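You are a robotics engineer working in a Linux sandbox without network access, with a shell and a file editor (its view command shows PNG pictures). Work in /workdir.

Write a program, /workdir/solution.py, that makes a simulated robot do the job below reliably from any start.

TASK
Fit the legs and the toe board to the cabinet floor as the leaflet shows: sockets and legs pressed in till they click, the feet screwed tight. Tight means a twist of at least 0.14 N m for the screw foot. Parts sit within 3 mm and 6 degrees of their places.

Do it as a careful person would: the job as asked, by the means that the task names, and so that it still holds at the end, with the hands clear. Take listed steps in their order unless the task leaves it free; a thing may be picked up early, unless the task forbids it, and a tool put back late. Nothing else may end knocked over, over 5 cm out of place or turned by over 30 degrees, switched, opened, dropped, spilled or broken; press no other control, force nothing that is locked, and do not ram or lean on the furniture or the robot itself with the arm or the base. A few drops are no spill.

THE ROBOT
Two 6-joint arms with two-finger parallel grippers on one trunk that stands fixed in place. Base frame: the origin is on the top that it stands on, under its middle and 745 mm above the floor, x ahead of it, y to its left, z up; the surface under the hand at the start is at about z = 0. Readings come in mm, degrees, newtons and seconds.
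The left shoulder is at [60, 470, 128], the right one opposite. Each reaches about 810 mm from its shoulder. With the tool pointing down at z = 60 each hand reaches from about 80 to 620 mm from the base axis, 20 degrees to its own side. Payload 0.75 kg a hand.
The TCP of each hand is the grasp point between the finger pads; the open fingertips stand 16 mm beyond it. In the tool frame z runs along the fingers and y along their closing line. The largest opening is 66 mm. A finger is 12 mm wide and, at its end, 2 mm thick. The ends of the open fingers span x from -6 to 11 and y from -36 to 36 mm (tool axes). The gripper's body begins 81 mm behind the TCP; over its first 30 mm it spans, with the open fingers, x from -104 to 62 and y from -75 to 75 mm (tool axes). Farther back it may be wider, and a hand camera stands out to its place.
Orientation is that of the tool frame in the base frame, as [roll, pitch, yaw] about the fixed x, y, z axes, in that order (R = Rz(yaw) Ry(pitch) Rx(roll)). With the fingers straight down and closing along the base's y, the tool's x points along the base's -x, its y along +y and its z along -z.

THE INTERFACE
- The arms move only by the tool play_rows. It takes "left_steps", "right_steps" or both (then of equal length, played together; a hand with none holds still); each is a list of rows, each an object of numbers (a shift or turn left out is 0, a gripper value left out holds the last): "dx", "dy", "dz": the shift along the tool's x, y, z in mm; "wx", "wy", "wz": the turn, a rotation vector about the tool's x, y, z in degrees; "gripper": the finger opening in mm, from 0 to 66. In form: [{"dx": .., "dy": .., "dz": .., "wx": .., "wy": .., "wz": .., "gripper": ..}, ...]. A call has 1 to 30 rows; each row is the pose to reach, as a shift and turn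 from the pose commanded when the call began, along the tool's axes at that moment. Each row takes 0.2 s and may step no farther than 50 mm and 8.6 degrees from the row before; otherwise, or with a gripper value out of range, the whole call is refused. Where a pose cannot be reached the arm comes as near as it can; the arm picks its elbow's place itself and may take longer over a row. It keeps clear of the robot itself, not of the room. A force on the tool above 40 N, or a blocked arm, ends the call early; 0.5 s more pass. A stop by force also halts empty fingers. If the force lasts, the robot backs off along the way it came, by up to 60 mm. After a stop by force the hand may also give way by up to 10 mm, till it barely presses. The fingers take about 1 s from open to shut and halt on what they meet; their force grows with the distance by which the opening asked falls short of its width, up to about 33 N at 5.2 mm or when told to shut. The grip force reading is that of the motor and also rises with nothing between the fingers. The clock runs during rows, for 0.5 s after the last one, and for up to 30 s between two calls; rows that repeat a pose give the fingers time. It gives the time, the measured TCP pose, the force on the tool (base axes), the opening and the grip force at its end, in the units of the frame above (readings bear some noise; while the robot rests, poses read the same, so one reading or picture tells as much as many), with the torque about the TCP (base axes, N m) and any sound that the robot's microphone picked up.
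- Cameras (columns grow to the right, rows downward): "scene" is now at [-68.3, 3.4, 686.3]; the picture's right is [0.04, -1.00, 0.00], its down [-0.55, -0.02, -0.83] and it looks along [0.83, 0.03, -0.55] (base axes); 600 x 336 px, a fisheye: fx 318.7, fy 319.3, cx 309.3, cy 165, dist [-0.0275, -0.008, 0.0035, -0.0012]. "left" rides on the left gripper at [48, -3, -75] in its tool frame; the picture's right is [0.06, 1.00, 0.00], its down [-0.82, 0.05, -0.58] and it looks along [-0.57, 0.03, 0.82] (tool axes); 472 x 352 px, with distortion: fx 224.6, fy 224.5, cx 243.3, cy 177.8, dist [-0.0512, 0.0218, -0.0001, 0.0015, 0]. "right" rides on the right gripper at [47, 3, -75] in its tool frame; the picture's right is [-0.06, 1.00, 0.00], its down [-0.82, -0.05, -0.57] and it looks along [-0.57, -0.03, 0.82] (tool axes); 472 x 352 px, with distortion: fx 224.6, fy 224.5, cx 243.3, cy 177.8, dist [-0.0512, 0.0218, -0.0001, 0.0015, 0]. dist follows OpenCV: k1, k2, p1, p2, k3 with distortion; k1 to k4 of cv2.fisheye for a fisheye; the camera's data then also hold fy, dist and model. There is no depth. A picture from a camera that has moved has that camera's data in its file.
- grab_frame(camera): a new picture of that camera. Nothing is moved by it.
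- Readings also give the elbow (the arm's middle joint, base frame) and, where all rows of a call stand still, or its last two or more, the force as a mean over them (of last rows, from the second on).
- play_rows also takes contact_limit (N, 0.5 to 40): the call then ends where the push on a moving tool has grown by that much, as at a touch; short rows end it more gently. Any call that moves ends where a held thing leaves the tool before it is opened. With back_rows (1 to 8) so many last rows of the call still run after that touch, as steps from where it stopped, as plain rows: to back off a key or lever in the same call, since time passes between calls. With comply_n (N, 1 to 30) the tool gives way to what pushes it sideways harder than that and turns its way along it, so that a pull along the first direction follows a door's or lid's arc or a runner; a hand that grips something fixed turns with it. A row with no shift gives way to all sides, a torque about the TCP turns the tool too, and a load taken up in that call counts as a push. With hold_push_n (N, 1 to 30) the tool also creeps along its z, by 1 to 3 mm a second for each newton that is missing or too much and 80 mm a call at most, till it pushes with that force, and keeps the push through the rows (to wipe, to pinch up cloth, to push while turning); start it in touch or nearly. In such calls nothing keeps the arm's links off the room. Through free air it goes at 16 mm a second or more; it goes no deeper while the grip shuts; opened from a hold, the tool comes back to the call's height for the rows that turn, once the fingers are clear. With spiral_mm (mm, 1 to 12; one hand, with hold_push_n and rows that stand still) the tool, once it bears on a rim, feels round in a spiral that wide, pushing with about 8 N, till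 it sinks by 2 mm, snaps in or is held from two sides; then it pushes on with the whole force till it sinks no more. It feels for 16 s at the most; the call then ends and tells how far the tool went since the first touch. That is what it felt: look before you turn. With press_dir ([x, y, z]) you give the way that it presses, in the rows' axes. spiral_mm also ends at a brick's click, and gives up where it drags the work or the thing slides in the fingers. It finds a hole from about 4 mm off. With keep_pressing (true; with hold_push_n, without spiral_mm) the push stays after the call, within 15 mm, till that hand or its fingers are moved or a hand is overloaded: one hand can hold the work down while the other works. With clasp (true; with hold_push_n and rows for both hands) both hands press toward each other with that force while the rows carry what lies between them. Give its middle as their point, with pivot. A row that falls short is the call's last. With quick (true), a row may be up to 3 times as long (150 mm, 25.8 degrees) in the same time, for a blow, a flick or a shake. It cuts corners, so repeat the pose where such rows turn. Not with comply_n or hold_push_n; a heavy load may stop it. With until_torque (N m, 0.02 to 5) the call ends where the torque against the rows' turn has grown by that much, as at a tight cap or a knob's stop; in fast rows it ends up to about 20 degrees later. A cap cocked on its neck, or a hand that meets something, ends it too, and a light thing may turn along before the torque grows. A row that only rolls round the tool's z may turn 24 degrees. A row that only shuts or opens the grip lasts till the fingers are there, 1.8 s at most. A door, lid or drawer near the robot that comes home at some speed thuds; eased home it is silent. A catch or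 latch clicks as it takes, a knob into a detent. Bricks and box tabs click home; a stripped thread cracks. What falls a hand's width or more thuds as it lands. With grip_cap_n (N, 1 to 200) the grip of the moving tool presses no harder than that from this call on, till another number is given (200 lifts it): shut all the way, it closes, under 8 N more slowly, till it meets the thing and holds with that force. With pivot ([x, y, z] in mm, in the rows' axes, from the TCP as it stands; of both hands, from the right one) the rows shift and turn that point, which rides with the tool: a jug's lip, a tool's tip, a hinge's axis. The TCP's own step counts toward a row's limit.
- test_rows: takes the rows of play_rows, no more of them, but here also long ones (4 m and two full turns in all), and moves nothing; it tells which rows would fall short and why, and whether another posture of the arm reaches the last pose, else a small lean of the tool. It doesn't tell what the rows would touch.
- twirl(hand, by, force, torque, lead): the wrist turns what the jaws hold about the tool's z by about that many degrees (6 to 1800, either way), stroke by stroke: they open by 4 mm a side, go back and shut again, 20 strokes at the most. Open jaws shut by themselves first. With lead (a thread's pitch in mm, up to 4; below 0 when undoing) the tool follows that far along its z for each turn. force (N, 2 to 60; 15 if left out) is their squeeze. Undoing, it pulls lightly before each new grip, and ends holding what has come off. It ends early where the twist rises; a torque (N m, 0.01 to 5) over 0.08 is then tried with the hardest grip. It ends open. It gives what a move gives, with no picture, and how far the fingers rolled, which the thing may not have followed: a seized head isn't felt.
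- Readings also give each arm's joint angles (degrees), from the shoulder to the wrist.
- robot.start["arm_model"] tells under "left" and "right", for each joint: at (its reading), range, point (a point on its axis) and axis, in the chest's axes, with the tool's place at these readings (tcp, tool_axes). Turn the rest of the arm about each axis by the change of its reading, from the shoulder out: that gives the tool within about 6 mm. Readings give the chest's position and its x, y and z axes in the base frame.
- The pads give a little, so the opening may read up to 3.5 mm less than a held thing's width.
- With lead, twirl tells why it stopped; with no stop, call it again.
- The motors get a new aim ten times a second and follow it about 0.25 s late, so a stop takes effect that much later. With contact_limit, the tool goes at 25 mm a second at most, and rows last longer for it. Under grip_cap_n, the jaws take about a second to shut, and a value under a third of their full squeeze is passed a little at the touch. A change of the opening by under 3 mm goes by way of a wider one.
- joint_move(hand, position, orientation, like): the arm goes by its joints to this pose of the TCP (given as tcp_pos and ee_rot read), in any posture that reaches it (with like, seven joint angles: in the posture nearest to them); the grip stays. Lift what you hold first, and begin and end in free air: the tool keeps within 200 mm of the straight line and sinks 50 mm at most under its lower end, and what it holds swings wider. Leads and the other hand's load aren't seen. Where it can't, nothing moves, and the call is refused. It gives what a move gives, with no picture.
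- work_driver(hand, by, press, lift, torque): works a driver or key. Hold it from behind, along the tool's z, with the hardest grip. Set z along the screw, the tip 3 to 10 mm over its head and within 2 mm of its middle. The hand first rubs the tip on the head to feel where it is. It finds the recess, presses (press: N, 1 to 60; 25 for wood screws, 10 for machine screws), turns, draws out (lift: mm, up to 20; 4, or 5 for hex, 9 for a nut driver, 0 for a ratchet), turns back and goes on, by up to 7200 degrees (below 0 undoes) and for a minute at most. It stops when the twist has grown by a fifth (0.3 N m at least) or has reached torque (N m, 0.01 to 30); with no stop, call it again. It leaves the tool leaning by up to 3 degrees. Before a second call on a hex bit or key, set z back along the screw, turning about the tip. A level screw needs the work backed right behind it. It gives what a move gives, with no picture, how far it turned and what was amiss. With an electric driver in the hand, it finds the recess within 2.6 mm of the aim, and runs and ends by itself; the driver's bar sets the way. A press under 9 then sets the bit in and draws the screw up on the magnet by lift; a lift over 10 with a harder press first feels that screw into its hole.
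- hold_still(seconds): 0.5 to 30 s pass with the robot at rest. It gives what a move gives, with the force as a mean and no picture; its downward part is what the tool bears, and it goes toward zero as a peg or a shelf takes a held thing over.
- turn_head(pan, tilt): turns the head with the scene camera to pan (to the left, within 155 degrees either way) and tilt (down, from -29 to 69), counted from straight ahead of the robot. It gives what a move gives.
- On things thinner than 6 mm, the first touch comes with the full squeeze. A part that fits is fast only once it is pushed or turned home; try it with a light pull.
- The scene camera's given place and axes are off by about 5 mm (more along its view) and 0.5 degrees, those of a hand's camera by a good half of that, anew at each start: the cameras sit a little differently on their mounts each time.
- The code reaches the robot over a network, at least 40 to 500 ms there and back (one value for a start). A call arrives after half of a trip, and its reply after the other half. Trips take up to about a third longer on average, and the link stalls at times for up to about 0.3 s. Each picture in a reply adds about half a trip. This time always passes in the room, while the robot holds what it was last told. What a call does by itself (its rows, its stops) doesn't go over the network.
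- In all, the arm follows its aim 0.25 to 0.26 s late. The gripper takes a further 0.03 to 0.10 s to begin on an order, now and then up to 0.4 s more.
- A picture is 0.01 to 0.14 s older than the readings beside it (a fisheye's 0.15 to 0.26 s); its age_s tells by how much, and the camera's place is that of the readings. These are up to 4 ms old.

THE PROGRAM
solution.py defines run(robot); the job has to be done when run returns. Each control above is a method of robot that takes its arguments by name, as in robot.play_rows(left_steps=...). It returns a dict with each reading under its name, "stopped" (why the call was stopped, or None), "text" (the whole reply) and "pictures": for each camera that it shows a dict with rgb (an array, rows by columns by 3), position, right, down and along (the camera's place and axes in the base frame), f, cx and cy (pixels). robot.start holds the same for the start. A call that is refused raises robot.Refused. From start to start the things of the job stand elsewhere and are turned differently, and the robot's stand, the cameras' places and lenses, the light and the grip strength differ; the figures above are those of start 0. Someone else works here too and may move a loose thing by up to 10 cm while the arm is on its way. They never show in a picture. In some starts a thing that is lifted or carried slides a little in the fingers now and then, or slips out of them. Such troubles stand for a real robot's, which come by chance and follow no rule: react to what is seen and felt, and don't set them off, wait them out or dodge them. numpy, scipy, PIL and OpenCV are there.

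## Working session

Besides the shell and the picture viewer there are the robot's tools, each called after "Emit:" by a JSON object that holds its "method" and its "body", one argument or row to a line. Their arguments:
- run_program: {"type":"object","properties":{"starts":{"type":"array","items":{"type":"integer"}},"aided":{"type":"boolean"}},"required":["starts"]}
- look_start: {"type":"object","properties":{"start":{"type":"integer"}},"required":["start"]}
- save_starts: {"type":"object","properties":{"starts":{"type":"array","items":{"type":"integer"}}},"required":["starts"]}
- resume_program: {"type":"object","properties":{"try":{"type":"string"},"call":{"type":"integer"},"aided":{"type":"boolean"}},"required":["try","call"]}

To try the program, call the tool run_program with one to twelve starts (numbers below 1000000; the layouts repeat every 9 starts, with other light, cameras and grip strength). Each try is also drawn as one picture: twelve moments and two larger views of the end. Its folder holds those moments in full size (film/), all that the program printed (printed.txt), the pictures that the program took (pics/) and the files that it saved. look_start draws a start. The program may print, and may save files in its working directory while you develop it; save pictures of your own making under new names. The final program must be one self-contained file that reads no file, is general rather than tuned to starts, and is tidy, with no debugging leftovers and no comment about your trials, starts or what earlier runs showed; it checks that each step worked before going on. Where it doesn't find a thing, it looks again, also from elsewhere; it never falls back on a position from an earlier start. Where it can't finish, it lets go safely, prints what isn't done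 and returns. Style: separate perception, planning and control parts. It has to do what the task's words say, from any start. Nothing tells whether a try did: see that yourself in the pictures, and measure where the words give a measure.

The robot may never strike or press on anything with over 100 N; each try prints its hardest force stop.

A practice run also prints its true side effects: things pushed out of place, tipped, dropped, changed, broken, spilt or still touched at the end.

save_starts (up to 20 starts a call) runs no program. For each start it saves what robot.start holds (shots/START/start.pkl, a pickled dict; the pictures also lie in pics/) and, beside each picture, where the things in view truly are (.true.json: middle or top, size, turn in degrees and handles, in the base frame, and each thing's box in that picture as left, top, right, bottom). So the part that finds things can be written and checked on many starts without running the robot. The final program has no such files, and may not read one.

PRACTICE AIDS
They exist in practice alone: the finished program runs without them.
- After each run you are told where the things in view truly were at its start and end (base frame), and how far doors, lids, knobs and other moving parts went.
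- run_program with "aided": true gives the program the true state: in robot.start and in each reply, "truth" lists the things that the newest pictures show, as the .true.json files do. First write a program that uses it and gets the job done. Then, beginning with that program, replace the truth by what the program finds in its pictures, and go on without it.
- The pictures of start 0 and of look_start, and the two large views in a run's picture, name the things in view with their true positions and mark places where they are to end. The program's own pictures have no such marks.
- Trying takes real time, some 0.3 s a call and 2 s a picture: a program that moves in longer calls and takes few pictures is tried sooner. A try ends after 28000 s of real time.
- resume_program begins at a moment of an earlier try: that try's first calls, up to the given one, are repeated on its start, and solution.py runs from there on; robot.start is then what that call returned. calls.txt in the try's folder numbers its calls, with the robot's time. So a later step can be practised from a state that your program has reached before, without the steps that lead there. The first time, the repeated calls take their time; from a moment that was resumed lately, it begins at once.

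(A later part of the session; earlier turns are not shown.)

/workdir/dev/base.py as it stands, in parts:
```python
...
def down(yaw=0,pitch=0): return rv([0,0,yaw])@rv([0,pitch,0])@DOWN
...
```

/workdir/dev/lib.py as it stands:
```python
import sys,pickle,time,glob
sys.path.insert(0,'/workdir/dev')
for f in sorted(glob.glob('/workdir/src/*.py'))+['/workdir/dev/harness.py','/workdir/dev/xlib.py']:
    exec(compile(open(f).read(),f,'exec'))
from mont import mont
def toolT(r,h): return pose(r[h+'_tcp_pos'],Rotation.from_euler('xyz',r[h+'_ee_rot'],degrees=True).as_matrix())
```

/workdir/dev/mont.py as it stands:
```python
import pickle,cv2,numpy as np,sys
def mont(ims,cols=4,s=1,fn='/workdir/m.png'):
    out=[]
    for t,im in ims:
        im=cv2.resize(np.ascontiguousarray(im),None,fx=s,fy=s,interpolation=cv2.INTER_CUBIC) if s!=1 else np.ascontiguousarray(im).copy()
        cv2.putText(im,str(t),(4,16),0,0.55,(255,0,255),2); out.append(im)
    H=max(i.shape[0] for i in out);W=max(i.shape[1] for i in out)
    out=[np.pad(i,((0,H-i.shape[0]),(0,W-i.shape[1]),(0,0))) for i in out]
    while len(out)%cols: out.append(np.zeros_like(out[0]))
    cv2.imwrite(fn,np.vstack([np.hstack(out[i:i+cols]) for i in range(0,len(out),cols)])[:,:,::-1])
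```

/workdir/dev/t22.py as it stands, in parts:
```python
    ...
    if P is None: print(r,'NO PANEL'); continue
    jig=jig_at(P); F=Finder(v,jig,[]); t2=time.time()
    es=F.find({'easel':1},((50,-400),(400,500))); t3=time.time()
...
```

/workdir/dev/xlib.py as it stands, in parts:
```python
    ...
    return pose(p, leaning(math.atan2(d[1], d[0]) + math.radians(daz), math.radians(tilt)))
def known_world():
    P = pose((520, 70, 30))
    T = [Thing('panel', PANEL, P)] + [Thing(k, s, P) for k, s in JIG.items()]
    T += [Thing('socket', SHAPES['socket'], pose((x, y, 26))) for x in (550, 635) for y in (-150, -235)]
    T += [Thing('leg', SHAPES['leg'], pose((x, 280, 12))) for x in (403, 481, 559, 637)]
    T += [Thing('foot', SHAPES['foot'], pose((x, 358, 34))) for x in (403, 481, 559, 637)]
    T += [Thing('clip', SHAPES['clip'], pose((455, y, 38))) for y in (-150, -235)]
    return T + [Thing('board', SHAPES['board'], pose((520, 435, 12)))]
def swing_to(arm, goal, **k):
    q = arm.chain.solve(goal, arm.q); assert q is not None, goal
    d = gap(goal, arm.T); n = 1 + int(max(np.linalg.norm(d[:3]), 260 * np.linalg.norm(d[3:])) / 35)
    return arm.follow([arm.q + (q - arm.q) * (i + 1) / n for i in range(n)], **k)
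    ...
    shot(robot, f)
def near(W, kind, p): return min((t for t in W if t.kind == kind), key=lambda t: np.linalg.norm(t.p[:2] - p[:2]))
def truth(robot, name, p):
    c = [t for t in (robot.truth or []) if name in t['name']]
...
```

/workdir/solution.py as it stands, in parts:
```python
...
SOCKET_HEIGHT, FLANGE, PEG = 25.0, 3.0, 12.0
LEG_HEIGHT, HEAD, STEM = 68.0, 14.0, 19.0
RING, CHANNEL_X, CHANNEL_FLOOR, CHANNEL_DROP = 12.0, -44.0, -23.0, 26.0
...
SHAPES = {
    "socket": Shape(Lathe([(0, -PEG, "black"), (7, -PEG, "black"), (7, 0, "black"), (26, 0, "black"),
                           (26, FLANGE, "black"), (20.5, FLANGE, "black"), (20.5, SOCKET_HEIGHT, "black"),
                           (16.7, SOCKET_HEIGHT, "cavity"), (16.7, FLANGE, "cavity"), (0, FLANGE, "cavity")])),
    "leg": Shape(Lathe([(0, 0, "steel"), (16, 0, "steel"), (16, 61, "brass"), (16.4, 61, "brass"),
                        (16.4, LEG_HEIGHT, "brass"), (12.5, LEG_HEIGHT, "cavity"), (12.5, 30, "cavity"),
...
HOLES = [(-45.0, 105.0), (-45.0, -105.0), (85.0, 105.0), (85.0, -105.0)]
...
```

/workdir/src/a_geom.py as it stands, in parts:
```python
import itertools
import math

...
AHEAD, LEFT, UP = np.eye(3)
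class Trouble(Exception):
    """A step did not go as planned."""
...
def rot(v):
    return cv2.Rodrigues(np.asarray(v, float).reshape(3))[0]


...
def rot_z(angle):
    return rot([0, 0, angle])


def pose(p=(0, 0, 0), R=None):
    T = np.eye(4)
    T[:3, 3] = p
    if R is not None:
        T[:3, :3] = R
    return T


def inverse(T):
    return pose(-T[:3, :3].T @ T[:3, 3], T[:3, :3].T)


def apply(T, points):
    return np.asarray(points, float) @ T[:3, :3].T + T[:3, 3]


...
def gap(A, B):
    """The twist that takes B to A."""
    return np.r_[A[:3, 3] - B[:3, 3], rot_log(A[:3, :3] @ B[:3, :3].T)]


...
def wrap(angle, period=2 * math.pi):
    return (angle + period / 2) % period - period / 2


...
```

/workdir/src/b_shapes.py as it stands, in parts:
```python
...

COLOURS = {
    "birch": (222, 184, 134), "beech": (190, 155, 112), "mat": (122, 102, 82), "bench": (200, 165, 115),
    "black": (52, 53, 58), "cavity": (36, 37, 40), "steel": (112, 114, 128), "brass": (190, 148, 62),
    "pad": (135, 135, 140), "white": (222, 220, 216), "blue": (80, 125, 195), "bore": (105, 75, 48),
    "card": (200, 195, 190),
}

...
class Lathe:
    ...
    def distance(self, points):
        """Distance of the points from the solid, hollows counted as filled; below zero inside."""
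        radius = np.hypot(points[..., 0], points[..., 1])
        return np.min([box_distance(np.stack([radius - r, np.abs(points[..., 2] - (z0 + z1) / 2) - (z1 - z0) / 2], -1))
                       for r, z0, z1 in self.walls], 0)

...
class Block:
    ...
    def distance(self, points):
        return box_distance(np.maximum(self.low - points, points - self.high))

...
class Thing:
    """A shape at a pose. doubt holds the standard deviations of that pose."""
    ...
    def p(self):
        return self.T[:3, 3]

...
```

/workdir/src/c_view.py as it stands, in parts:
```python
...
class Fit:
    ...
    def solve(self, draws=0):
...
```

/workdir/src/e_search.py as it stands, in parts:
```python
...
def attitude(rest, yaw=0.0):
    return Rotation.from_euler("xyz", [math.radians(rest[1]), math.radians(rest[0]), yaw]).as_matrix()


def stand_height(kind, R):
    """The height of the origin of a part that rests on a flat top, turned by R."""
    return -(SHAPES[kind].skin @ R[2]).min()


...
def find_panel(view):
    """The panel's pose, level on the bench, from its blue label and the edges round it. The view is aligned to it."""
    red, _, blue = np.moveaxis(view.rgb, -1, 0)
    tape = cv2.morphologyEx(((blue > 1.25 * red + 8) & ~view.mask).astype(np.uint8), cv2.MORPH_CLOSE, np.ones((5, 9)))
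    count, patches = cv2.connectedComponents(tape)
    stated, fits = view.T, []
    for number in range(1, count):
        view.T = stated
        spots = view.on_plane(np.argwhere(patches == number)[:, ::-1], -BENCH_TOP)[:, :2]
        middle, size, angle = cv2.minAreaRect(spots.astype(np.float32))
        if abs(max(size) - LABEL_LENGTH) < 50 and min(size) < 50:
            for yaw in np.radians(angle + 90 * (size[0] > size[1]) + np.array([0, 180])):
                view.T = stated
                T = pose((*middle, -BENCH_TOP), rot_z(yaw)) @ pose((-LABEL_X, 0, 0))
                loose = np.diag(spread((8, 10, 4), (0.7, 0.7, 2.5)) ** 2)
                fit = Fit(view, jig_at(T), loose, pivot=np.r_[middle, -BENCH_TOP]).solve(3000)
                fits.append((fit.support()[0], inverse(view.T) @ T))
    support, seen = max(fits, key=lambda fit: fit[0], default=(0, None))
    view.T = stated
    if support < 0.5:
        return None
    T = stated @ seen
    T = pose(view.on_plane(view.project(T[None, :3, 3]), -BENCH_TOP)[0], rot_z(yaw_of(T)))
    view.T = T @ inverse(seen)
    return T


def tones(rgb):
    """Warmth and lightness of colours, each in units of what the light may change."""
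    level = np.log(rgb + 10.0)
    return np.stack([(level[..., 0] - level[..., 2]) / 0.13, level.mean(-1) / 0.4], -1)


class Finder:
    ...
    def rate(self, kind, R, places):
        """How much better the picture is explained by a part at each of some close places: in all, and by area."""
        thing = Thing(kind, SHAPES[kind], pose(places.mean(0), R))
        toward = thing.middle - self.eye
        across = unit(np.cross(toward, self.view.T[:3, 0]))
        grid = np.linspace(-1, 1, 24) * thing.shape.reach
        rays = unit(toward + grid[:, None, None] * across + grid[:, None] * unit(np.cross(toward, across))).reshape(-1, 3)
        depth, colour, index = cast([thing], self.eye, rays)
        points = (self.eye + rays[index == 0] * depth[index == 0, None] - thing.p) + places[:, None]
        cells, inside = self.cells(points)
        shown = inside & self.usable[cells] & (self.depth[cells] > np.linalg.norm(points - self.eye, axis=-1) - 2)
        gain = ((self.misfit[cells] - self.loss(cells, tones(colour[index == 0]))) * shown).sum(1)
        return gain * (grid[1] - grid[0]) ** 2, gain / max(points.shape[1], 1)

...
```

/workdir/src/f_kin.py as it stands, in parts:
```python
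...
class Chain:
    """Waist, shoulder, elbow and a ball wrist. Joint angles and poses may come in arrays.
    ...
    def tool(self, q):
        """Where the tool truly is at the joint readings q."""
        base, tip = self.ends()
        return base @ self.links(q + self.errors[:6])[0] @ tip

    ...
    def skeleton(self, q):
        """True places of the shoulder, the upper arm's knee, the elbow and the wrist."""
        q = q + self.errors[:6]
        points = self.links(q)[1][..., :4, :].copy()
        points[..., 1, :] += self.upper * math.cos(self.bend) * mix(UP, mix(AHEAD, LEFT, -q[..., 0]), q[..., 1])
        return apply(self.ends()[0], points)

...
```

View /workdir/m.png

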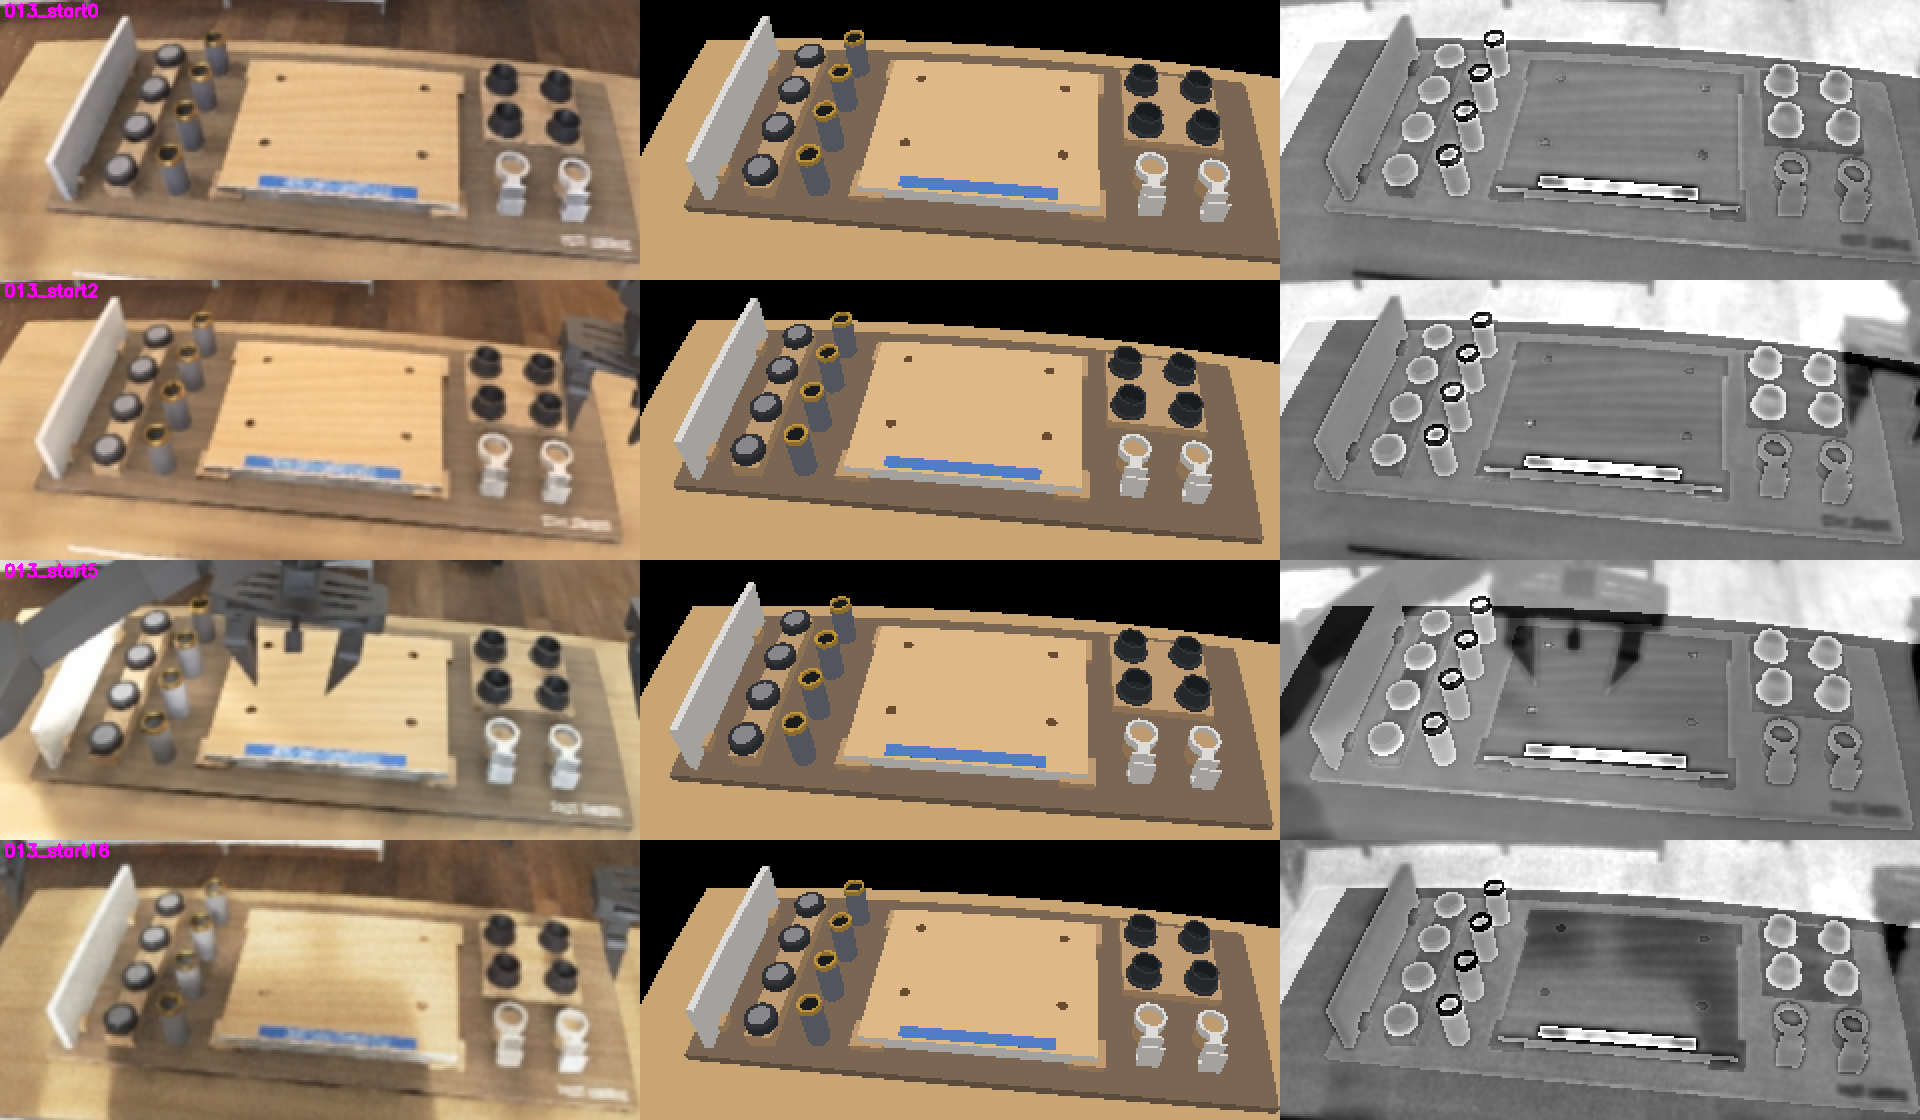

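```bash
cd /workdir && python3 - <<'E'
s=open('src/b_shapes.py').read()
a=s.index('COLOURS = {'); b=s.index('}',a)+1
s=s[:a]+'''COLOURS = {
    "birch": (218, 182, 135), "beech": (170, 143, 110), "mat": (124, 104, 82), "bench": (190, 160, 120),
    "black": (62, 60, 60), "cavity": (44, 42, 41), "steel": (120, 118, 121), "brass": (180, 145, 72),
    "pad": (142, 138, 135), "white": (212, 207, 198), "blue": (90, 130, 190), "bore": (105, 75, 48),
    "card": (200, 195, 188),
}'''+s[b:]
open('src/b_shapes.py','w').write(s)
s=open('src/e_search.py').read()
s=s.replace('''    red, _, blue = np.moveaxis(view.rgb, -1, 0)
    tape = cv2.morphologyEx(((blue > 1.25 * red + 8) & ~view.mask).astype(np.uint8), cv2.MORPH_CLOSE, np.ones((5, 9)))
''','''    warmth = tones(view.rgb)[..., 0]
    blue = (warmth < np.median(warmth) - 4.2) & ~view.mask
    tape = cv2.morphologyEx(blue.astype(np.uint8), cv2.MORPH_CLOSE, np.ones((5, 15)))
''')
s=s.replace('''        points = (self.eye''','''        blur = 1.2 * np.linalg.norm(toward) / self.view.K[0, 0] / (grid[1] - grid[0])
        mixed = cv2.GaussianBlur(np.c_[colour, index == 0].reshape(24, 24, 4), (0, 0), blur).reshape(-1, 4)[index == 0]
        points = (self.eye''')
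s=s.replace("tones(colour[index == 0])))","tones(mixed[:, :3] / mixed[:, 3:])))")
open('src/e_search.py','w').write(s)
E
cd dev && sed -i "s/F=Finder(v,jig,\[\]); t2/hide_arms(v,log[1][3],r); F=Finder(v,jig,[]); t2/; s/^ims=\[\]/ims=[]\nST=pickle.load(open('..\/shots\/0\/start.pkl','rb'))\ndef hide_arms(v,rep,r):\n    for h,sg in (('left',np.ones(6)),('right',np.array([-1,1,1,-1,1,-1]))):\n        c=Chain(ST,h); q=np.radians(rep[h+'_joint angles'])[JOINTS]*sg; k=c.skeleton(q); T=c.tool(q)\n        P=np.vstack([np.linspace(a,b,8) for a,b in zip(k,k[1:])]+[apply(T,[(x,y,-100) for x in (-70,20) for y in (-45,45)]+[(0,y,z) for y in (-40,40) for z in (-50,-10)]+[(0,0,-150)]),[c.shoulder-[0,0,90]]])\n        v.hide(P,np.r_[[40]*24,[50]*4,[32]*4,50,110.])/" t22.py && timeout 560 python3 t22.py 0 1
```

```text
013_start0 [528.83  61.55  30.  ] -0.5 t [0.2 0.2 0.5 1.2] [(array([175.,  29.,   0.]), 180, np.float64(1.24))]
    15 bo3/1.6/89 cl0/1.6/1 cl1/1.5/3 fo0/1.2 fo1/1.2 fo1/1.4 fo2/1.3 le0/1.0 le1/0.9 le1/0.9 le5/0.9 so1/1.5 so1/1.6 so3/1.6 so3/1.6
013_start1 [527.81  75.77  30.  ] -0.31 t [0.4 0.2 0.5 1.1] [(array([173.,  53.,   0.]), 3, np.float64(1.79))]
    15 bo2/1.6/89 cl0/1.6/1 cl1/1.7/0 fo1/1.5 fo1/1.5 fo3/1.1 fo3/1.4 le1/1.0 le1/1.0 le1/1.0 le1/1.1 so0/1.3 so1/1.2 so1/1.3 so2/1.4
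013_start2 [523.13  81.79  30.  ] -0.13 t [0.2 0.1 0.5 1.1] [(array([175.,  20.,   0.]), 178, np.float64(1.26))]
    15 bo8/1.6/90 cl1/1.4/0 cl2/1.3/2 fo1/1.4 fo2/1.2 fo3/0.9 fo4/1.3 le1/1.2 le2/0.8 le2/0.9 le3/0.8 so3/0.9 so4/0.6 so4/1.2 so8/0.9
013_start3 [533.07  72.61  30.  ] 0.03 t [0.2 0.1 0.4 1. ] [(array([175., -13.,   0.]), -1, np.float64(1.8))]
    13 bo3/1.7/89 cl3/1.4/-0 cl3/1.4/-1 fo1/1.3 fo2/1.5 fo2/1.5 fo2/1.6 le1/0.8 le1/1.0 le1/1.1 le2/1.1 so1/1.4 so2/1.4
013_start4 [524.78  65.01  30.  ] -0.06 t [0.2 0.1 0.4 0.9] [(array([178.,  60.,   0.]), -2, np.float64(0.95))]
    15 bo5/1.3/90 cl3/1.3/-2 cl3/1.4/-1 fo1/0.6 fo1/0.8 fo1/1.0 fo1/1.2 le1/0.6 le2/0.4 le2/0.5 le3/0.5 so1/0.8 so4/0.5 so6/0.5 so6/0.8
013_start5 [510.51  77.34  30.  ] 0.39 t [0.3 0.2 0.5 0.8] [(array([173., 145.,   0.]), 8, np.float64(0.61))]
    12 cl2/1.7/0 cl4/1.7/0 fo0/0.5 fo2/0.9 fo4/0.5 le1/0.5 le2/0.2 le2/0.4 so1/1.2 so1/1.4 so2/1.3 so2/1.4
013_start7 [517.63  76.86  30.  ] 0.11 t [0.2 0.1 0.6 1.1] [(array([171., 137.,   0.]), 1, np.float64(1.61))]
    15 bo4/0.8/89 cl0/1.7/-0 cl1/1.7/1 fo0/1.4 fo2/1.5 fo3/1.2 fo5/1.5 le1/0.2 le1/0.5 le2/0.5 le3/0.4 so2/1.2 so2/1.3 so2/1.5 so4/1.2
013_start8 [519.31  67.47  30.  ] -0.11 t [0.3 0.2 0.6 1.2] [(array([169., 171.,   0.]), 0, np.float64(1.88))]
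    15 bo2/1.6/89 cl1/1.7/0 cl1/1.7/1 fo0/1.7 fo2/1.6 fo3/1.3 fo3/1.5 le1/1.0 le1/1.0 le1/1.0 le2/0.8 so0/1.3 so2/1.4 so6/0.9 so8/1.4
013_start15 [525.69  75.51  30.  ] 0.2 t [0.2 0.2 0.5 1.2] [(array([178., 214.,   0.]), 177, np.float64(1.27))]
    15 bo22/1.2/89 cl1/1.4/1 cl2/1.4/-0 fo2/1.4 fo2/1.5 fo2/1.5 fo4/1.1 le0/1.0 le1/0.9 le1/1.0 le2/0.8 so1/1.3 so1/1.4 so2/1.4 so5/1.4
013_start16 [507.    59.59  30.  ] -0.44 t [0.2 0.2 0.4 1.2] [(array([173., 138.,   0.]), 1, np.float64(1.72))]
    15 bo1/1.5/90 cl1/1.1/-0 cl2/1.7/-1 fo2/0.9 fo2/1.3 fo2/1.3 fo5/0.8 le1/0.3 le1/0.3 le1/0.7 le3/0.3 so1/0.9 so10/0.9 so2/0.8 so4/1.0
013_start17 [516.35  64.38  30.  ] 0.21 t [0.2 0.2 0.6 1.2] [(array([170., 176.,   0.]), 0, np.float64(1.51))]
    15 bo3/1.7/90 cl2/1.5/2 cl2/1.6/-0 fo2/1.3 fo2/1.3 fo2/1.4 fo4/1.0 le1/0.9 le1/1.1 le3/0.7 le3/1.0 so0/1.2 so2/1.0 so2/1.1 so3/1.0
013_start23 [520.71  73.93  30.  ] 0.15 t [0.2 0.2 0.8 1.2] [(array([168., 127.,   0.]), 4, np.float64(1.89))]
    15 bo20/1.7/89 cl2/1.8/-0 cl2/1.8/1 fo1/1.2 fo2/1.7 fo3/1.4 fo3/1.6 le1/1.0 le1/1.1 le1/1.1 le4/1.0 so1/1.4 so1/1.4 so1/1.4 so2/1.4
```

```bash
cd /workdir && python3 - <<'E'
import pickle,numpy as np
log=pickle.load(open('runs/012_start1/log.pkl','rb'))
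last=None
for n,name,k,r in log:
    if name=='play_rows': last=r; cap=k.get('grip_cap_n',None) or globals().get('cap')
    if name=='grab_frame' and r.get('truth'):
        T=[t for t in r['truth'] if abs(t['centre'][0]-475)<10 and abs(t['centre'][1]-175)<10]
        if last and last['left_grip_width']<50 and n>175: print(n,cap,last['left_moment'],last['left_wrist_force'][2],round(last['left_joint angles'][6]),[(t['name'].split()[-1][:3],t['yaw'],t['foot_top_z'][1]) for t in T])
E
tail -22 runs/012_start1/printed.txt | cut -c1-200 | tail -4
```

```text
179 3 [0.25, 0.34, 0.17] 4.0 -109 [('soc', -39.0, 58.0), ('leg', -79.0, 103.0), ('foo', -111.0, 120.0)]
187 3 [0.09, 0.23, 0.02] -0.2 -110 [('soc', 131.0, 57.0), ('leg', 91.0, 103.0), ('foo', 59.0, 120.0)]
197 5 [-0.02, 0.03, 0.13] 0.0 -109 [('soc', -65.0, 58.0), ('leg', -105.0, 104.0), ('foo', -139.0, 121.0)]
207 5 [0.21, 0.34, 0.16] 3.6 -108 [('soc', 88.0, 58.0), ('leg', 48.0, 103.0), ('foo', 13.0, 120.0)]
218 8 [-0.11, -0.09, 0.1] 0.3 -109 [('soc', -120.0, 56.0), ('leg', -160.0, 103.0), ('foo', 165.0, 119.0)]
226 8 [-0.18, -0.12, 0.15] 0.2 -109 [('soc', 34.0, 56.0), ('leg', -6.0, 102.0), ('foo', -42.0, 119.0)]
234 12 [0.27, 0.31, 0.15] 2.7 -109 [('soc', -173.0, 57.0), ('leg', 147.0, 103.0), ('foo', 112.0, 119.0)]
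245 20 [0.16, 0.39, 0.13] 2.1 -109 [('soc', -17.0, 58.0), ('leg', -57.0, 104.0), ('foo', -95.0, 121.0)]
256 200 [0.23, 0.58, 0.15] 1.7 -109 [('soc', 134.0, 57.0), ('leg', 94.0, 103.0), ('foo', 57.0, 119.0)]
267 200 [0.16, 0.44, 0.15] 3.8 -108 [('soc', -71.0, 59.0), ('leg', -111.0, 105.0), ('foo', -150.0, 121.0)]
cap 200 45.5 33.0 [476.88 172.57 126.25] ([476.0, 176.0, 102.0], [86.0, 119.0], 57.0, 1)
    3010 1.48 [-0.02, 0.02, 0.16] [-4.9  3.1  4. ] 45.1 [] 
    3080 1.57 [0.03, 0.52, 0.2] [ 1.6 -1.7  7.6] 45.1 [] 
    3150 1.02 [0.16, 0.44, 0.15] [-4.9  2.2  3.8] 44.8 [] ([473.0, 171.0, 103.0], [85.0, 121.0], -150.0, 3)
```

```bash
cd /workdir && python3 - <<'E'
import pickle
log=pickle.load(open('runs/010_start3/log.pkl','rb'))
for n,name,k,r in log:
    if 'heard' in r.get('text',''): print(n,[x for x in r if not x.startswith(('left','right'))], r.get('heard')); break
import glob
S=set()
for f in glob.glob('runs/*/log.pkl'):
    try: log=pickle.load(open(f,'rb'))
    except Exception: continue
    for e in log:
        if len(e)==4 and isinstance(e[3],dict) and e[3].get('stopped'): S.add((e[1],str(e[3]['stopped'])[:230]))
for s in list(S)[:8]: print(s)
E
cat > src/g_plan.py <<'E'


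# ======================================================================================
# Planning: what goes where, how to hold it, and which way to move
# ======================================================================================

PAD = np.array([3.5, 0, 10.0])  # the middle of the finger pads, in tool axes
DOWNWARD = np.diag([-1.0, 1, -1])
OPEN = 66.0


class Handling(typing.NamedTuple):
    pinch: float    # height of the pads over the part's origin
    width: float    # what the fingers close on
    opening: float  # of the fingers that go round it
    rise: float     # how far the hand goes straight up from a grasp
    seat: float     # height of the origin over the panel when it is put in
    entry: float    # how much higher it is when it first touches
    tip: float      # height over the origin of what touches first
    host: str       # what it goes into


HANDLING = {
    "socket": Handling(15.5, 42, OPEN, 32, 0, PEG, -PEG, "panel"),
    "leg": Handling(45, 32, 54, 42, SOCKET_FLOOR, SOCKET_HEIGHT - SOCKET_FLOOR, 0, "socket"),
    "clip": Handling(9, 43, 62, 60, SOCKET_HEIGHT, 46, 0, "leg"),
    "foot": Handling(7.5, 47, 64, 34, 83, 8, -STEM, "leg"),
    "board": Handling(62, 12, 40, 50, SOCKET_HEIGHT + CHANNEL_FLOOR, RING - CHANNEL_FLOOR, 0, "clip"),
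}
TIGHT_SEAT = 74.5
NEAR_HOLES = (0, 1)


class Scene:
    """What is known to be where. fitted holds the parts that are in, by kind and hole."""

    def __init__(self):
        self.jig, self.easels, self.parts, self.fitted = [], [], [], {}

    @property
    def frame(self):
        return self.jig[0].T

    def things(self, *left_out):
        return [thing for thing in self.jig + self.easels + self.parts if thing not in left_out]

    def landmarks(self):
        return self.jig + list(self.fitted.values())

    def loose(self, kind):
        return [part for part in self.parts if part.kind == kind and part not in self.fitted.values()]

    def seat(self, kind, hole):
        x, y = HOLES[hole]
        if kind == "board":
            x, y = x + CHANNEL_X, 0
        return self.frame @ pose((x, y, HANDLING[kind].seat))


def leaning(point, azimuth, tilt):
    """The tool's pose with its pads at a point, the fingers tilted from straight down toward an azimuth."""
    return pose(point, rot_z(azimuth) @ rot([0, -tilt, 0]) @ DOWNWARD) @ pose(-PAD)


def twins(kind):
    """The turns that leave a part as it was."""
    count = 36 if kind in ROUND else 2 if kind == "board" else 1
    return np.array([pose(R=rot_z(2 * math.pi * i / count)) for i in range(count)])


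def grasps(kind):
    """Tool poses in the part's frame, one of each family of twins."""
    azimuths = {"clip": [a + b for a in (0, 180) for b in range(-40, 41, 10)], "board": [90]}.get(kind, [0])
    return np.array([leaning(HANDLING[kind].pinch * UP, math.radians(azimuth), math.radians(tilt))
                     for azimuth in azimuths for tilt in range(-150, 151, 6)])


def hand_balls(opening):
    """Middles, in tool axes, and radii of balls that outline the hand."""
    sections = [(16, -1.5, 8.4, 0, 2, -3), (4, -6, 11, 1, 7, 0), (-8, -10, 13, 2.5, 12, 0), (-21, -15, 16, 4, 18, 0),
                (-40, -22, 26, 6, 30, 0), (-60, -29, 26, 7, 36, 0)]
    balls = [(x, side * (opening / 2 + y), z, radius) for z, back, front, inner, outer, radius in sections
             for x in (back, front) for y in (inner, outer) for side in (1, -1)]
    balls += [(x, y, -81, 2) for x in np.linspace(-104, 62, 6) for y in np.linspace(-75, 75, 5)]
    balls += [(x, y, -111, 2) for x in (-104, 62) for y in (-75, 0, 75)]
    balls = np.array(balls + [(50, 0, -77, 15), (0, 0, -145, 45)], float)
    return balls[:, :3], balls[:, 3]


def arm_balls(chain, q, opening, load=()):
    """Middles and radii of balls that outline the arm, the hand and a load given as points in tool axes."""
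    middles, radii = hand_balls(opening)
    middles, T, joints = np.vstack([middles, *load]), chain.tool(q), chain.skeleton(q)
    hand = middles @ T[..., :3, :3].swapaxes(-1, -2) + T[..., None, :3, 3]
    links = [joints[..., i, :] + share * (joints[..., i + 1, :] - joints[..., i, :])
             for i, count in enumerate((7, 1, 7)) for share in (1 + np.arange(count)) / count]
    radii = np.r_[radii, np.zeros(len(middles) - len(radii)), np.full(len(links), 38.0)]
    return np.concatenate([hand, np.stack(links, -2)], -2), radii


def clearance(middles, radii, things, enough=30.0):
    """The least distance, up to enough, from each set of balls to the things."""
    points, radii = middles.reshape(-1, 3), np.broadcast_to(radii, middles.shape[:-1]).ravel()
    room = np.full(len(points), enough)
    for thing in things:
        skin = apply(thing.T, thing.shape.skin)
        near = np.flatnonzero(points[:, 2] - radii < skin[:, 2].max() + enough)
        excess = np.maximum(skin.min(0) - points[near], points[near] - skin.max(0)).max(1)
        near = near[excess - radii[near] < enough]
        room[near] = np.minimum(room[near], thing.distance(points[near]) - radii[near])
    return room.reshape(middles.shape[:-1]).min(-1)


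def ramp(value, least, ample):
    """A cost that is infinite below least (or for NaN), 1 there, and 0 from ample on."""
    return np.where(value >= least, (np.maximum(ample - value, 0) / (ample - least)) ** 2, np.inf)


def strain(chain, q):
    """How awkward postures are: near a stretched elbow, a straight wrist or the end of a joint's range."""
    _, lift, fold, twist, pitch, roll = np.moveaxis(np.degrees(q), -1, 0)
    return (ramp(fold - math.degrees(chain.bend), 20, 38) + ramp(pitch, 19, 34) + ramp(-pitch, -118, -100)
            + ramp(-lift, -66, -58) + ramp(-np.abs(twist), -130, -10) + ramp(-np.abs(roll), -165, -130))


def effort(chain, tools, opening, things, rise=0.0):
    """The cost of bringing the tool to each pose from straight above; infinite where it cannot be done."""
    heights = np.linspace(0, rise, 3 if rise else 1)
    q = chain.solve(np.stack([pose(h * UP) @ tools for h in heights], -3))
    cost = strain(chain, q).mean(-1) + 0.6 * (1 + tools[..., 2, 2])
    possible = np.isfinite(cost)
    if possible.any():
        cost[possible] += 1.5 * ramp(clearance(*arm_balls(chain, q[possible], opening), things).min(-1), 4, 20)
    return cost


class Move(typing.NamedTuple):
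    """One arm takes a part with the tool at grasp, in the part's frame, and brings it to the pose target."""
    cost: float
    hand: str
    part: Thing
    grasp: np.ndarray
    target: np.ndarray
    last: bool


class Planner:
    REGRASP = 3.0  # the cost of setting a part down on the way

    def __init__(self, scene, chains):
        self.scene, self.chains = scene, chains

    def options(self, hand, part, T, choice):
        """For the part at T and each grasp of a choice, the least cost and the twin that has it."""
        handling, turns = HANDLING[part.kind], twins(part.kind)
        tools = T @ turns[None] @ choice[:, None]
        level = (np.abs(tools[..., 2, 1]) < 0.3) & (tools[..., 2, 2] < -0.25)
        cost = np.full(level.shape, np.inf)
        things = self.scene.things(part) + [Thing(part.kind, part.shape, T)]
        cost[level] = effort(self.chains[hand], tools[level], handling.opening, things, handling.rise)
        cost += 10 * tools[..., 2, 1] ** 2
        return cost.min(1), turns[cost.argmin(1)]

    def stopovers(self, part, lying=False):
        """Poses in which the part can be set down on the panel, between the arms."""
        rests = [rest for rest in RESTS[part.kind] if 45 < abs(rest[0]) < 135] if lying else RESTS[part.kind][:1]
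        plain = part.kind in ROUND and not lying
        poses = []
        for x, y in ((-70, 0), (-60, -35), (-60, 35), (-15, 0), (-5, -50), (-5, 50), (35, 0)):
            for rest, yaw in itertools.product(rests, [0] if plain else range(0, 360, 45) if lying else (-25, 0, 25)):
                R = attitude(rest, math.radians(yaw))
                T = self.scene.frame @ pose((x, y, stand_height(part.kind, R)), R)
                others = [thing for thing in self.scene.parts if thing is not part]
                if clearance(apply(T, part.shape.skin), 0, others) > 15:
                    poses.append(T)
        return poses if part.kind != "board" else []

    def first_move(self, parts, seat):
        """The first move of the cheapest way to bring one of the parts to the seat, or None."""
        choice = grasps(parts[0].kind)

        def survey(part, T):
            return part, T, {hand: self.options(hand, part, T, choice) for hand in self.chains}

        def best_move(sources, targets):
            moves = []
            for (part, _, here), (rest, (_, T, there)), hand in itertools.product(sources, targets, self.chains):
                cost = here[hand][0] + there[hand][0] + rest
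                i = cost.argmin()
                take, leave = here[hand][1][i], there[hand][1][i]
                moves.append(Move(cost[i], hand, part, take @ choice[i], T @ leave @ inverse(take), rest == 0))
            return min(moves, key=lambda move: move.cost)

        sources, targets = [survey(part, part.T) for part in parts], [(0, survey(parts[0], seat))]
        move = best_move(sources, targets)
        for lying in (False, True):
            if move.cost > self.REGRASP + 1 and not (lying and np.isfinite(move.cost)):
                stops = [survey(parts[0], T) for T in self.stopovers(parts[0], lying)]
                targets = targets + [(best_move([stop], targets).cost + self.REGRASP, stop) for stop in stops]
                move = best_move(sources, targets)
        return move if np.isfinite(move.cost) else None

    def best_target(self, hand, part, grasp, poses):
        """Of some poses and their twins the one where the held part is best brought, or None."""
        found = [(*self.options(hand, part, T, grasp[None]), T) for T in poses]
        cost, twin, T = min(found, key=lambda option: option[0][0], default=([np.inf], None, None))
        return T @ twin[0] if np.isfinite(cost[0]) else None

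    def route(self, hand, start, goal, opening, things, load=(), lowest=0.0):
        """Joint readings from start to the tool pose goal: up by the shoulder as far as needed, across and down."""
        chain = self.chains[hand]
        ends = np.array([start, chain.solve(goal)])
        if not np.isfinite(ends).all():
            raise Trouble(f"the {hand} arm cannot reach {goal[:3, 3].round()}")
        places, routes = chain.tool(ends)[:, :3, 3], []
        for height in (0, 90, 110, 130, 150, 175, 200, 240, 290, 350):
            raised = ends.copy()
            raised[:, 1] -= np.maximum(max(height, lowest) - places[:, 2], 0) / np.hypot(*(places - chain.shoulder)[:, :2].T)
            path = spaced(chain, [ends[0], *raised, ends[1]], 12)
            room = clearance(*arm_balls(chain, path, opening, load), things)
            gone = 12 * np.arange(len(path))
            wanted = np.minimum(22, np.minimum(room[0] + 0.15 * gone, room[-1] + 0.15 * gone[::-1]) - 2)
            routes.append(((room - wanted).min(), room.min() - min(room[0], 3), [*raised, ends[1]]))
            if routes[-1][0] >= 0:
                break
        _, spare, corners = max(routes, key=lambda route: min(route[0], 0))
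        if spare < -1:
            raise Trouble(f"no clear way for the {hand} arm to {goal[:3, 3].round()}")
        return spaced(chain, [start, *corners], 30)

    def strokes(self, part, T):
        """The best way to turn a round part at T about its axis: the hand, its tilt and its range of azimuths."""
        azimuths, tilts = np.radians(np.arange(-180, 181, 5)), np.radians(np.arange(0, 67, 6))
        handling, ways = HANDLING[part.kind], []
        for hand, chain in self.chains.items():
            point = apply(T, handling.pinch * UP)
            toward = math.atan2(*(point - chain.shoulder)[1::-1])
            tools = np.array([[leaning(point, toward + azimuth, tilt) for azimuth in azimuths] for tilt in tilts])
            cost = effort(chain, tools, handling.opening, self.scene.things(part), 10)
            for tilt, costs in zip(tilts, cost):
                for fine, run in itertools.groupby(zip(azimuths, costs), key=lambda step: step[1] < 2.6):
                    run = np.array(list(run))
                    if fine and len(run) > 4:
                        worth = (run[-1, 0] - run[0, 0]) / (1 + 0.3 * run[:, 1].mean())
                        ways.append((worth, hand, tilt, toward + run[-1, 0], toward + run[0, 0]))
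        if not ways:
            raise Trouble(f"no hand can turn the {part.kind}")
        return max(ways)[1:]


def spaced(chain, corners, stride):
    """Postures along straight joint moves between the corners, the tool about a stride from one to the next."""
    path = []
    for a, b in zip(corners, corners[1:]):
        step = gap(chain.tool(b), chain.tool(a))
        length = max(np.linalg.norm(step[:3]), 260 * np.linalg.norm(step[3:]), 150 * np.abs(b - a).max())
        path += list(np.linspace(a, b, 1 + math.ceil(length / stride - 0.01))[1:])
    return np.array(path or corners[-1:])
E
sed -i 's/^import math$/import math\nimport typing/' src/a_geom.py
cd dev && cat > t24.py <<'E'
exec(open('lib.py').read())
ST=pickle.load(open('../shots/0/start.pkl','rb'))
chains={h:Chain(ST,h) for h in ('left','right')}
def desc(h,T):
    c=chains[h]; q=np.degrees(c.solve(T)); z=T[:3,2]; d=T[:3,3]-c.shoulder
    return f"tilt {math.degrees(math.acos(-z[2])):.0f} daz {math.degrees(wrap(math.atan2(T[1,1],T[0,1])-math.pi/2-math.atan2(d[1],d[0]))):.0f} q {q.round()}"
for ey in eval(sys.argv[1]):
    S=Scene(); W=known_world(); S.jig=W[:8]; S.parts=W[8:]; S.parts[-1].T=pose((520,435,12),rot_z(math.pi/2))
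    for t in S.parts:
        if t.kind=='socket': t.T[2,3]=25
    S.easels=[Thing('easel',SHAPES['easel'],pose((177,ey,0)))]
    P=Planner(S,chains); print('easel',ey)
    for kind,holes in (('socket',(2,0,3,1)),('leg',(3,1,2,0)),('clip',(0,1)),('foot',(3,1,2,0)),('board',(0,))):
        for hole in holes:
            for i in range(4):
                t0=time.time(); m=P.first_move(S.loose(kind),S.seat(kind,hole))
                if m is None: print(kind,hole,'NONE'); break
                print(kind,hole,m.hand[0],f'{m.cost:.1f}',m.part.p.round(),'>',m.target[:3,3].round(),desc(m.hand,m.part.T@m.grasp).split(' q')[0],'>',desc(m.hand,m.target@m.grasp),f'{time.time()-t0:.1f}s')
                m.part.T=m.target
                if m.last: S.fitted[kind,hole]=m.part; break
            if kind=='foot':
                h,t,a,b=P.strokes(m.part,m.part.T); print('   strokes',h,np.degrees([t,a,b,a-b]).round())
E
python3 t24.py "[187]"
```

```text
('play_rows', 'stopped in row 5 (left hand): the arm was blocked (upper arm on something outside); the commanded pose is now the measured one')
('twirl', 'the force on the tool changed by as much as was asked; the commanded pose is now the measured one')
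('twirl', 'the jaws are shut, and hold nothing')
easel 187Traceback (most recent call last):
  File "/workdir/dev/t24.py", line 16, in <module>
    t0=time.time(); m=P.first_move(S.loose(kind),S.seat(kind,hole))
                      ~~~~~~~~~~~~^^^^^^^^^^^^^^^^^^^^^^^^^^^^^^^^^
  File "/workdir/src/g_plan.py", line 180, in first_move
    choice = grasps(parts[0].kind)
  File "/workdir/src/g_plan.py", line 74, in grasps
    return np.array([leaning(HANDLING[kind].pinch * UP, math.radians(azimuth), math.radians(tilt))
                     ~~~~~~~^^^^^^^^^^^^^^^^^^^^^^^^^^^^^^^^^^^^^^^^^^^^^^^^^^^^^^^^^^^^^^^^^^^^^^
TypeError: leaning() takes 2 positional arguments but 3 were given
```

```bash
cd /workdir/dev && python3 - <<'E'
import re,pickle
s=open('xlib.py').read()
a=s.index('def known_world'); b=s.index('def swing_to')
w=s[a:b].replace("pose((x, y, 26))","pose((x, y, 25))").replace("pose((520, 435, 12))","pose((520, 435, 12), rot_z(math.pi / 2))")
w+="def near(W, kind, p): return min((t for t in W if t.kind == kind), key=lambda t: np.linalg.norm(t.p[:2] - p[:2]))\n"
open('xw.py','w').write(w)
log=pickle.load(open('../runs/010_start3/log.pkl','rb'))
K=set()
for e in log:
    if e[1]=='play_rows': K|=set(e[3])
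print([k for k in K if not k.startswith(('left','right'))]); print([e[3].get('heard') for e in log if e[3].get('heard')])
E
sed -i 's/xlib.py/xw.py/' lib.py; python3 t24.py "[187]"
```

```text
['head pan, tilt', 'time_s', 'stopped', 'truth', 'heard', 'pictures', 'chest position', 'chest axes']
['snap', 'snap']
easel 187
socket 2 NONE
socket 0 r 8.0 [ 550. -235.   25.] > [460. 105.  41.] tilt 42 daz -86 > tilt 42 daz 5 q [-54.  50.  51.  -7.  37.  10.] 1.6s
socket 0 l 3.6 [460. 105.  41.] > [475. 175.  30.] tilt 42 daz -18 > tilt 42 daz -95 q [  21.   45.   64.   39.   89. -116.] 0.6s
socket 3 r 1.4 [ 635. -235.   25.] > [605. -35.  30.] tilt 42 daz 28 > tilt 42 daz 1 q [-38.  50.  54.  -2.  34.   3.] 0.3s
socket 1 r 0.9 [ 550. -150.   25.] > [475. -35.  30.] tilt 12 daz 27 > tilt 12 daz 4 q [-46.  48.  48.  -1.  72.   4.] 0.3s
leg 3 l 5.7 [559. 280.  12.] > [460. 105.  30.] tilt 42 daz -90 > tilt 42 daz -18 q [ 37.  20. 102.  40.  24. -56.] 1.1s
leg 3 r 1.1 [460. 105.  30.] > [605. -35.  34.] tilt 42 daz 5 > tilt 42 daz 1 q [-38.  48.  51.  -2.  39.   3.] 0.5s
leg 1 l 5.7 [481. 280.  12.] > [460. 105.  30.] tilt 42 daz -106 > tilt 42 daz -18 q [ 37.  20. 102.  40.  24. -56.] 1.0s
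leg 1 r 1.1 [460. 105.  30.] > [475. -35.  34.] tilt 42 daz 5 > tilt 42 daz 24 q [-40.  30.  83. -37.  34.  55.] 0.4s
leg 2 l 1.3 [403. 280.  12.] > [605. 175.  34.] tilt 42 daz 48 > tilt 42 daz 128 q [ 17.  44.  60.  43.  62. 101.] 0.3s
leg 0 l 0.7 [637. 280.  12.] > [475. 175.  34.] tilt 24 daz -22 > tilt 24 daz -5 q [35. 19. 95.  3. 42. -7.] 0.2s
clip 0 NONE
clip 1 r 0.8 [ 455. -235.   38.] > [475. -35.  56.] tilt 24 daz 149 > tilt 24 daz 133 q [-53.  43.  57.  21.  67. 121.] 0.2s
foot 3 NONETraceback (most recent call last):
  File "/workdir/dev/t24.py", line 22, in <module>
    h,t,a,b=P.strokes(m.part,m.part.T); print('   strokes',h,np.degrees([t,a,b,a-b]).round())
                      ^^^^^^
AttributeError: 'NoneType' object has no attribute 'part'
```

```bash
cd /workdir && cut -c1-140 runs/010_start6/printed.txt | awk 'NR<=2 || $2>=33' | head -24; cd dev; cat > t25.py <<'E'
exec(open('lib.py').read())
ST=pickle.load(open('../shots/0/start.pkl','rb')); c=Chain(ST,'left')
E=Thing('easel',SHAPES['easel'],pose((179,187,0),rot_z(math.radians(-2))))
print(c.shoulder,c.upper,c.fore,np.degrees(c.bend))
for az in (-18,-26,-34,-50):
    o=[]
    for sh in range(30,58,3):
        k=c.skeleton(np.radians([-az,sh,70-sh,0,25,0])); P=np.linspace(k[0],k[1],60); d=E.distance(P); i=d.argmin()
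        o.append(f'{sh}:{d[i]:.0f}@{i*5}')
    print(az,' '.join(o))
E
python3 t25.py
```

```text
/workdir/runs/010_start6 6
[([179.0, 187.0, 133.0], 88.0, 0)]
-18 33 [ 0.08 -0.17  0.17] [719.64 255.08 433.63] [-15.6   3.9  -6.8] []
-18 36 [-0.06  0.06 -0.24] [731.01 252.3  421.91] [-17.5   4.6  -7.8] []
-18 39 [-0.02 -0.43  0.54] [740.12 249.69 411.11] [-12.3   5.6  -5. ] []
-18 42 [ 0.03  0.14 -0.18] [750.54 244.37 396.52] [-17.8   4.7  -7.4] []
-18 45 [-0.03  0.01  0.08] [759.5  242.85 382.66] [-17.3   6.7  -6.9] []
-18 48 [ 0.02 -0.18  0.24] [767.16 240.76 369.38] [-14.1   5.3  -3.1] []
-18 51 [ 0.05  4.21 -5.9 ] [780.87 236.   340.23] [ 5.2 -1.4 -3.4] []
-26 33 [-0.02  0.03 -0.2 ] [684.05 165.88 433.73] [-13.2   5.8  -6.9] []
-26 36 [-0.01  0.16 -0.2 ] [694.73 160.68 420.72] [-14.9   9.   -6.7] []
-26 39 [ 0.1   0.17 -0.48] [703.52 155.52 411.01] [-8.   4.7 -1.7] []
-26 42 [ 0.13 -0.15 -0.08] [711.09 150.77 398.35] [-10.1   4.1  -2.4] []
-26 45 [ 0.03 -0.27  0.12] [719.48 147.09 386.59] [-5.5  3.  -0.2] []
-26 48 [ 0.03 -1.5   3.25] [727.69 144.87 367.74] [-16.    8.2  -6. ] []
-34 33 [ 0.01  0.31 -0.49] [636.31  81.22 431.7 ] [-7.3  6.  -4.8] []
-34 36 [-0.01 -0.11  0.56] [645.63  75.69 419.72] [-13.7  10.   -7.2] []
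-34 39 [-0.01 -0.54  1.14] [653.53  70.77 408.43] [-15.   10.7  -8.1] []
-34 42 [-0.01  0.56 -0.83] [663.57  64.13 395.45] [-14.   10.9  -6.7] []
-34 45 [-0.    0.48 -0.56] [670.61  57.89 383.21] [ 5.9 -4.   4.3] []
-34 48 [ 0.   -0.11  0.11] [676.65  54.66 369.73] [-13.3   9.8  -5.1] []
-34 51 [ 0.03  0.12 -0.36] [682.83  49.29 357.31] [-8.3  4.9 -2. ] []
-34 54 [-0.12  0.9  -1.97] [690.32  47.37 343.91] [-2.9  2.6  1.6] []
-34 57 [-0.1   0.33 -0.03] [696.29  42.92 324.59] [ 1.1 -2.1 -0.6] []
[ 59.9 470.1 127.8] 305.84499341986947 300.072841156943 11.223243993922512
-18 30:46@165 33:45@165 36:45@160 39:44@145 42:41@150 45:40@150 48:40@150 51:40@150 54:39@145 57:36@145
-26 30:35@165 33:32@165 36:31@165 39:32@165 42:28@150 45:25@155 48:24@155 51:24@150 54:25@145 57:20@150
-34 30:25@165 33:20@170 36:17@170 39:18@165 42:18@150 45:12@155 48:7@155 51:9@155 54:14@155 57:11@145
-50 30:20@165 33:13@170 36:6@170 39:0@175 42:3@175 45:10@180 48:12@165 51:4@170 54:-0@170 57:5@175
```

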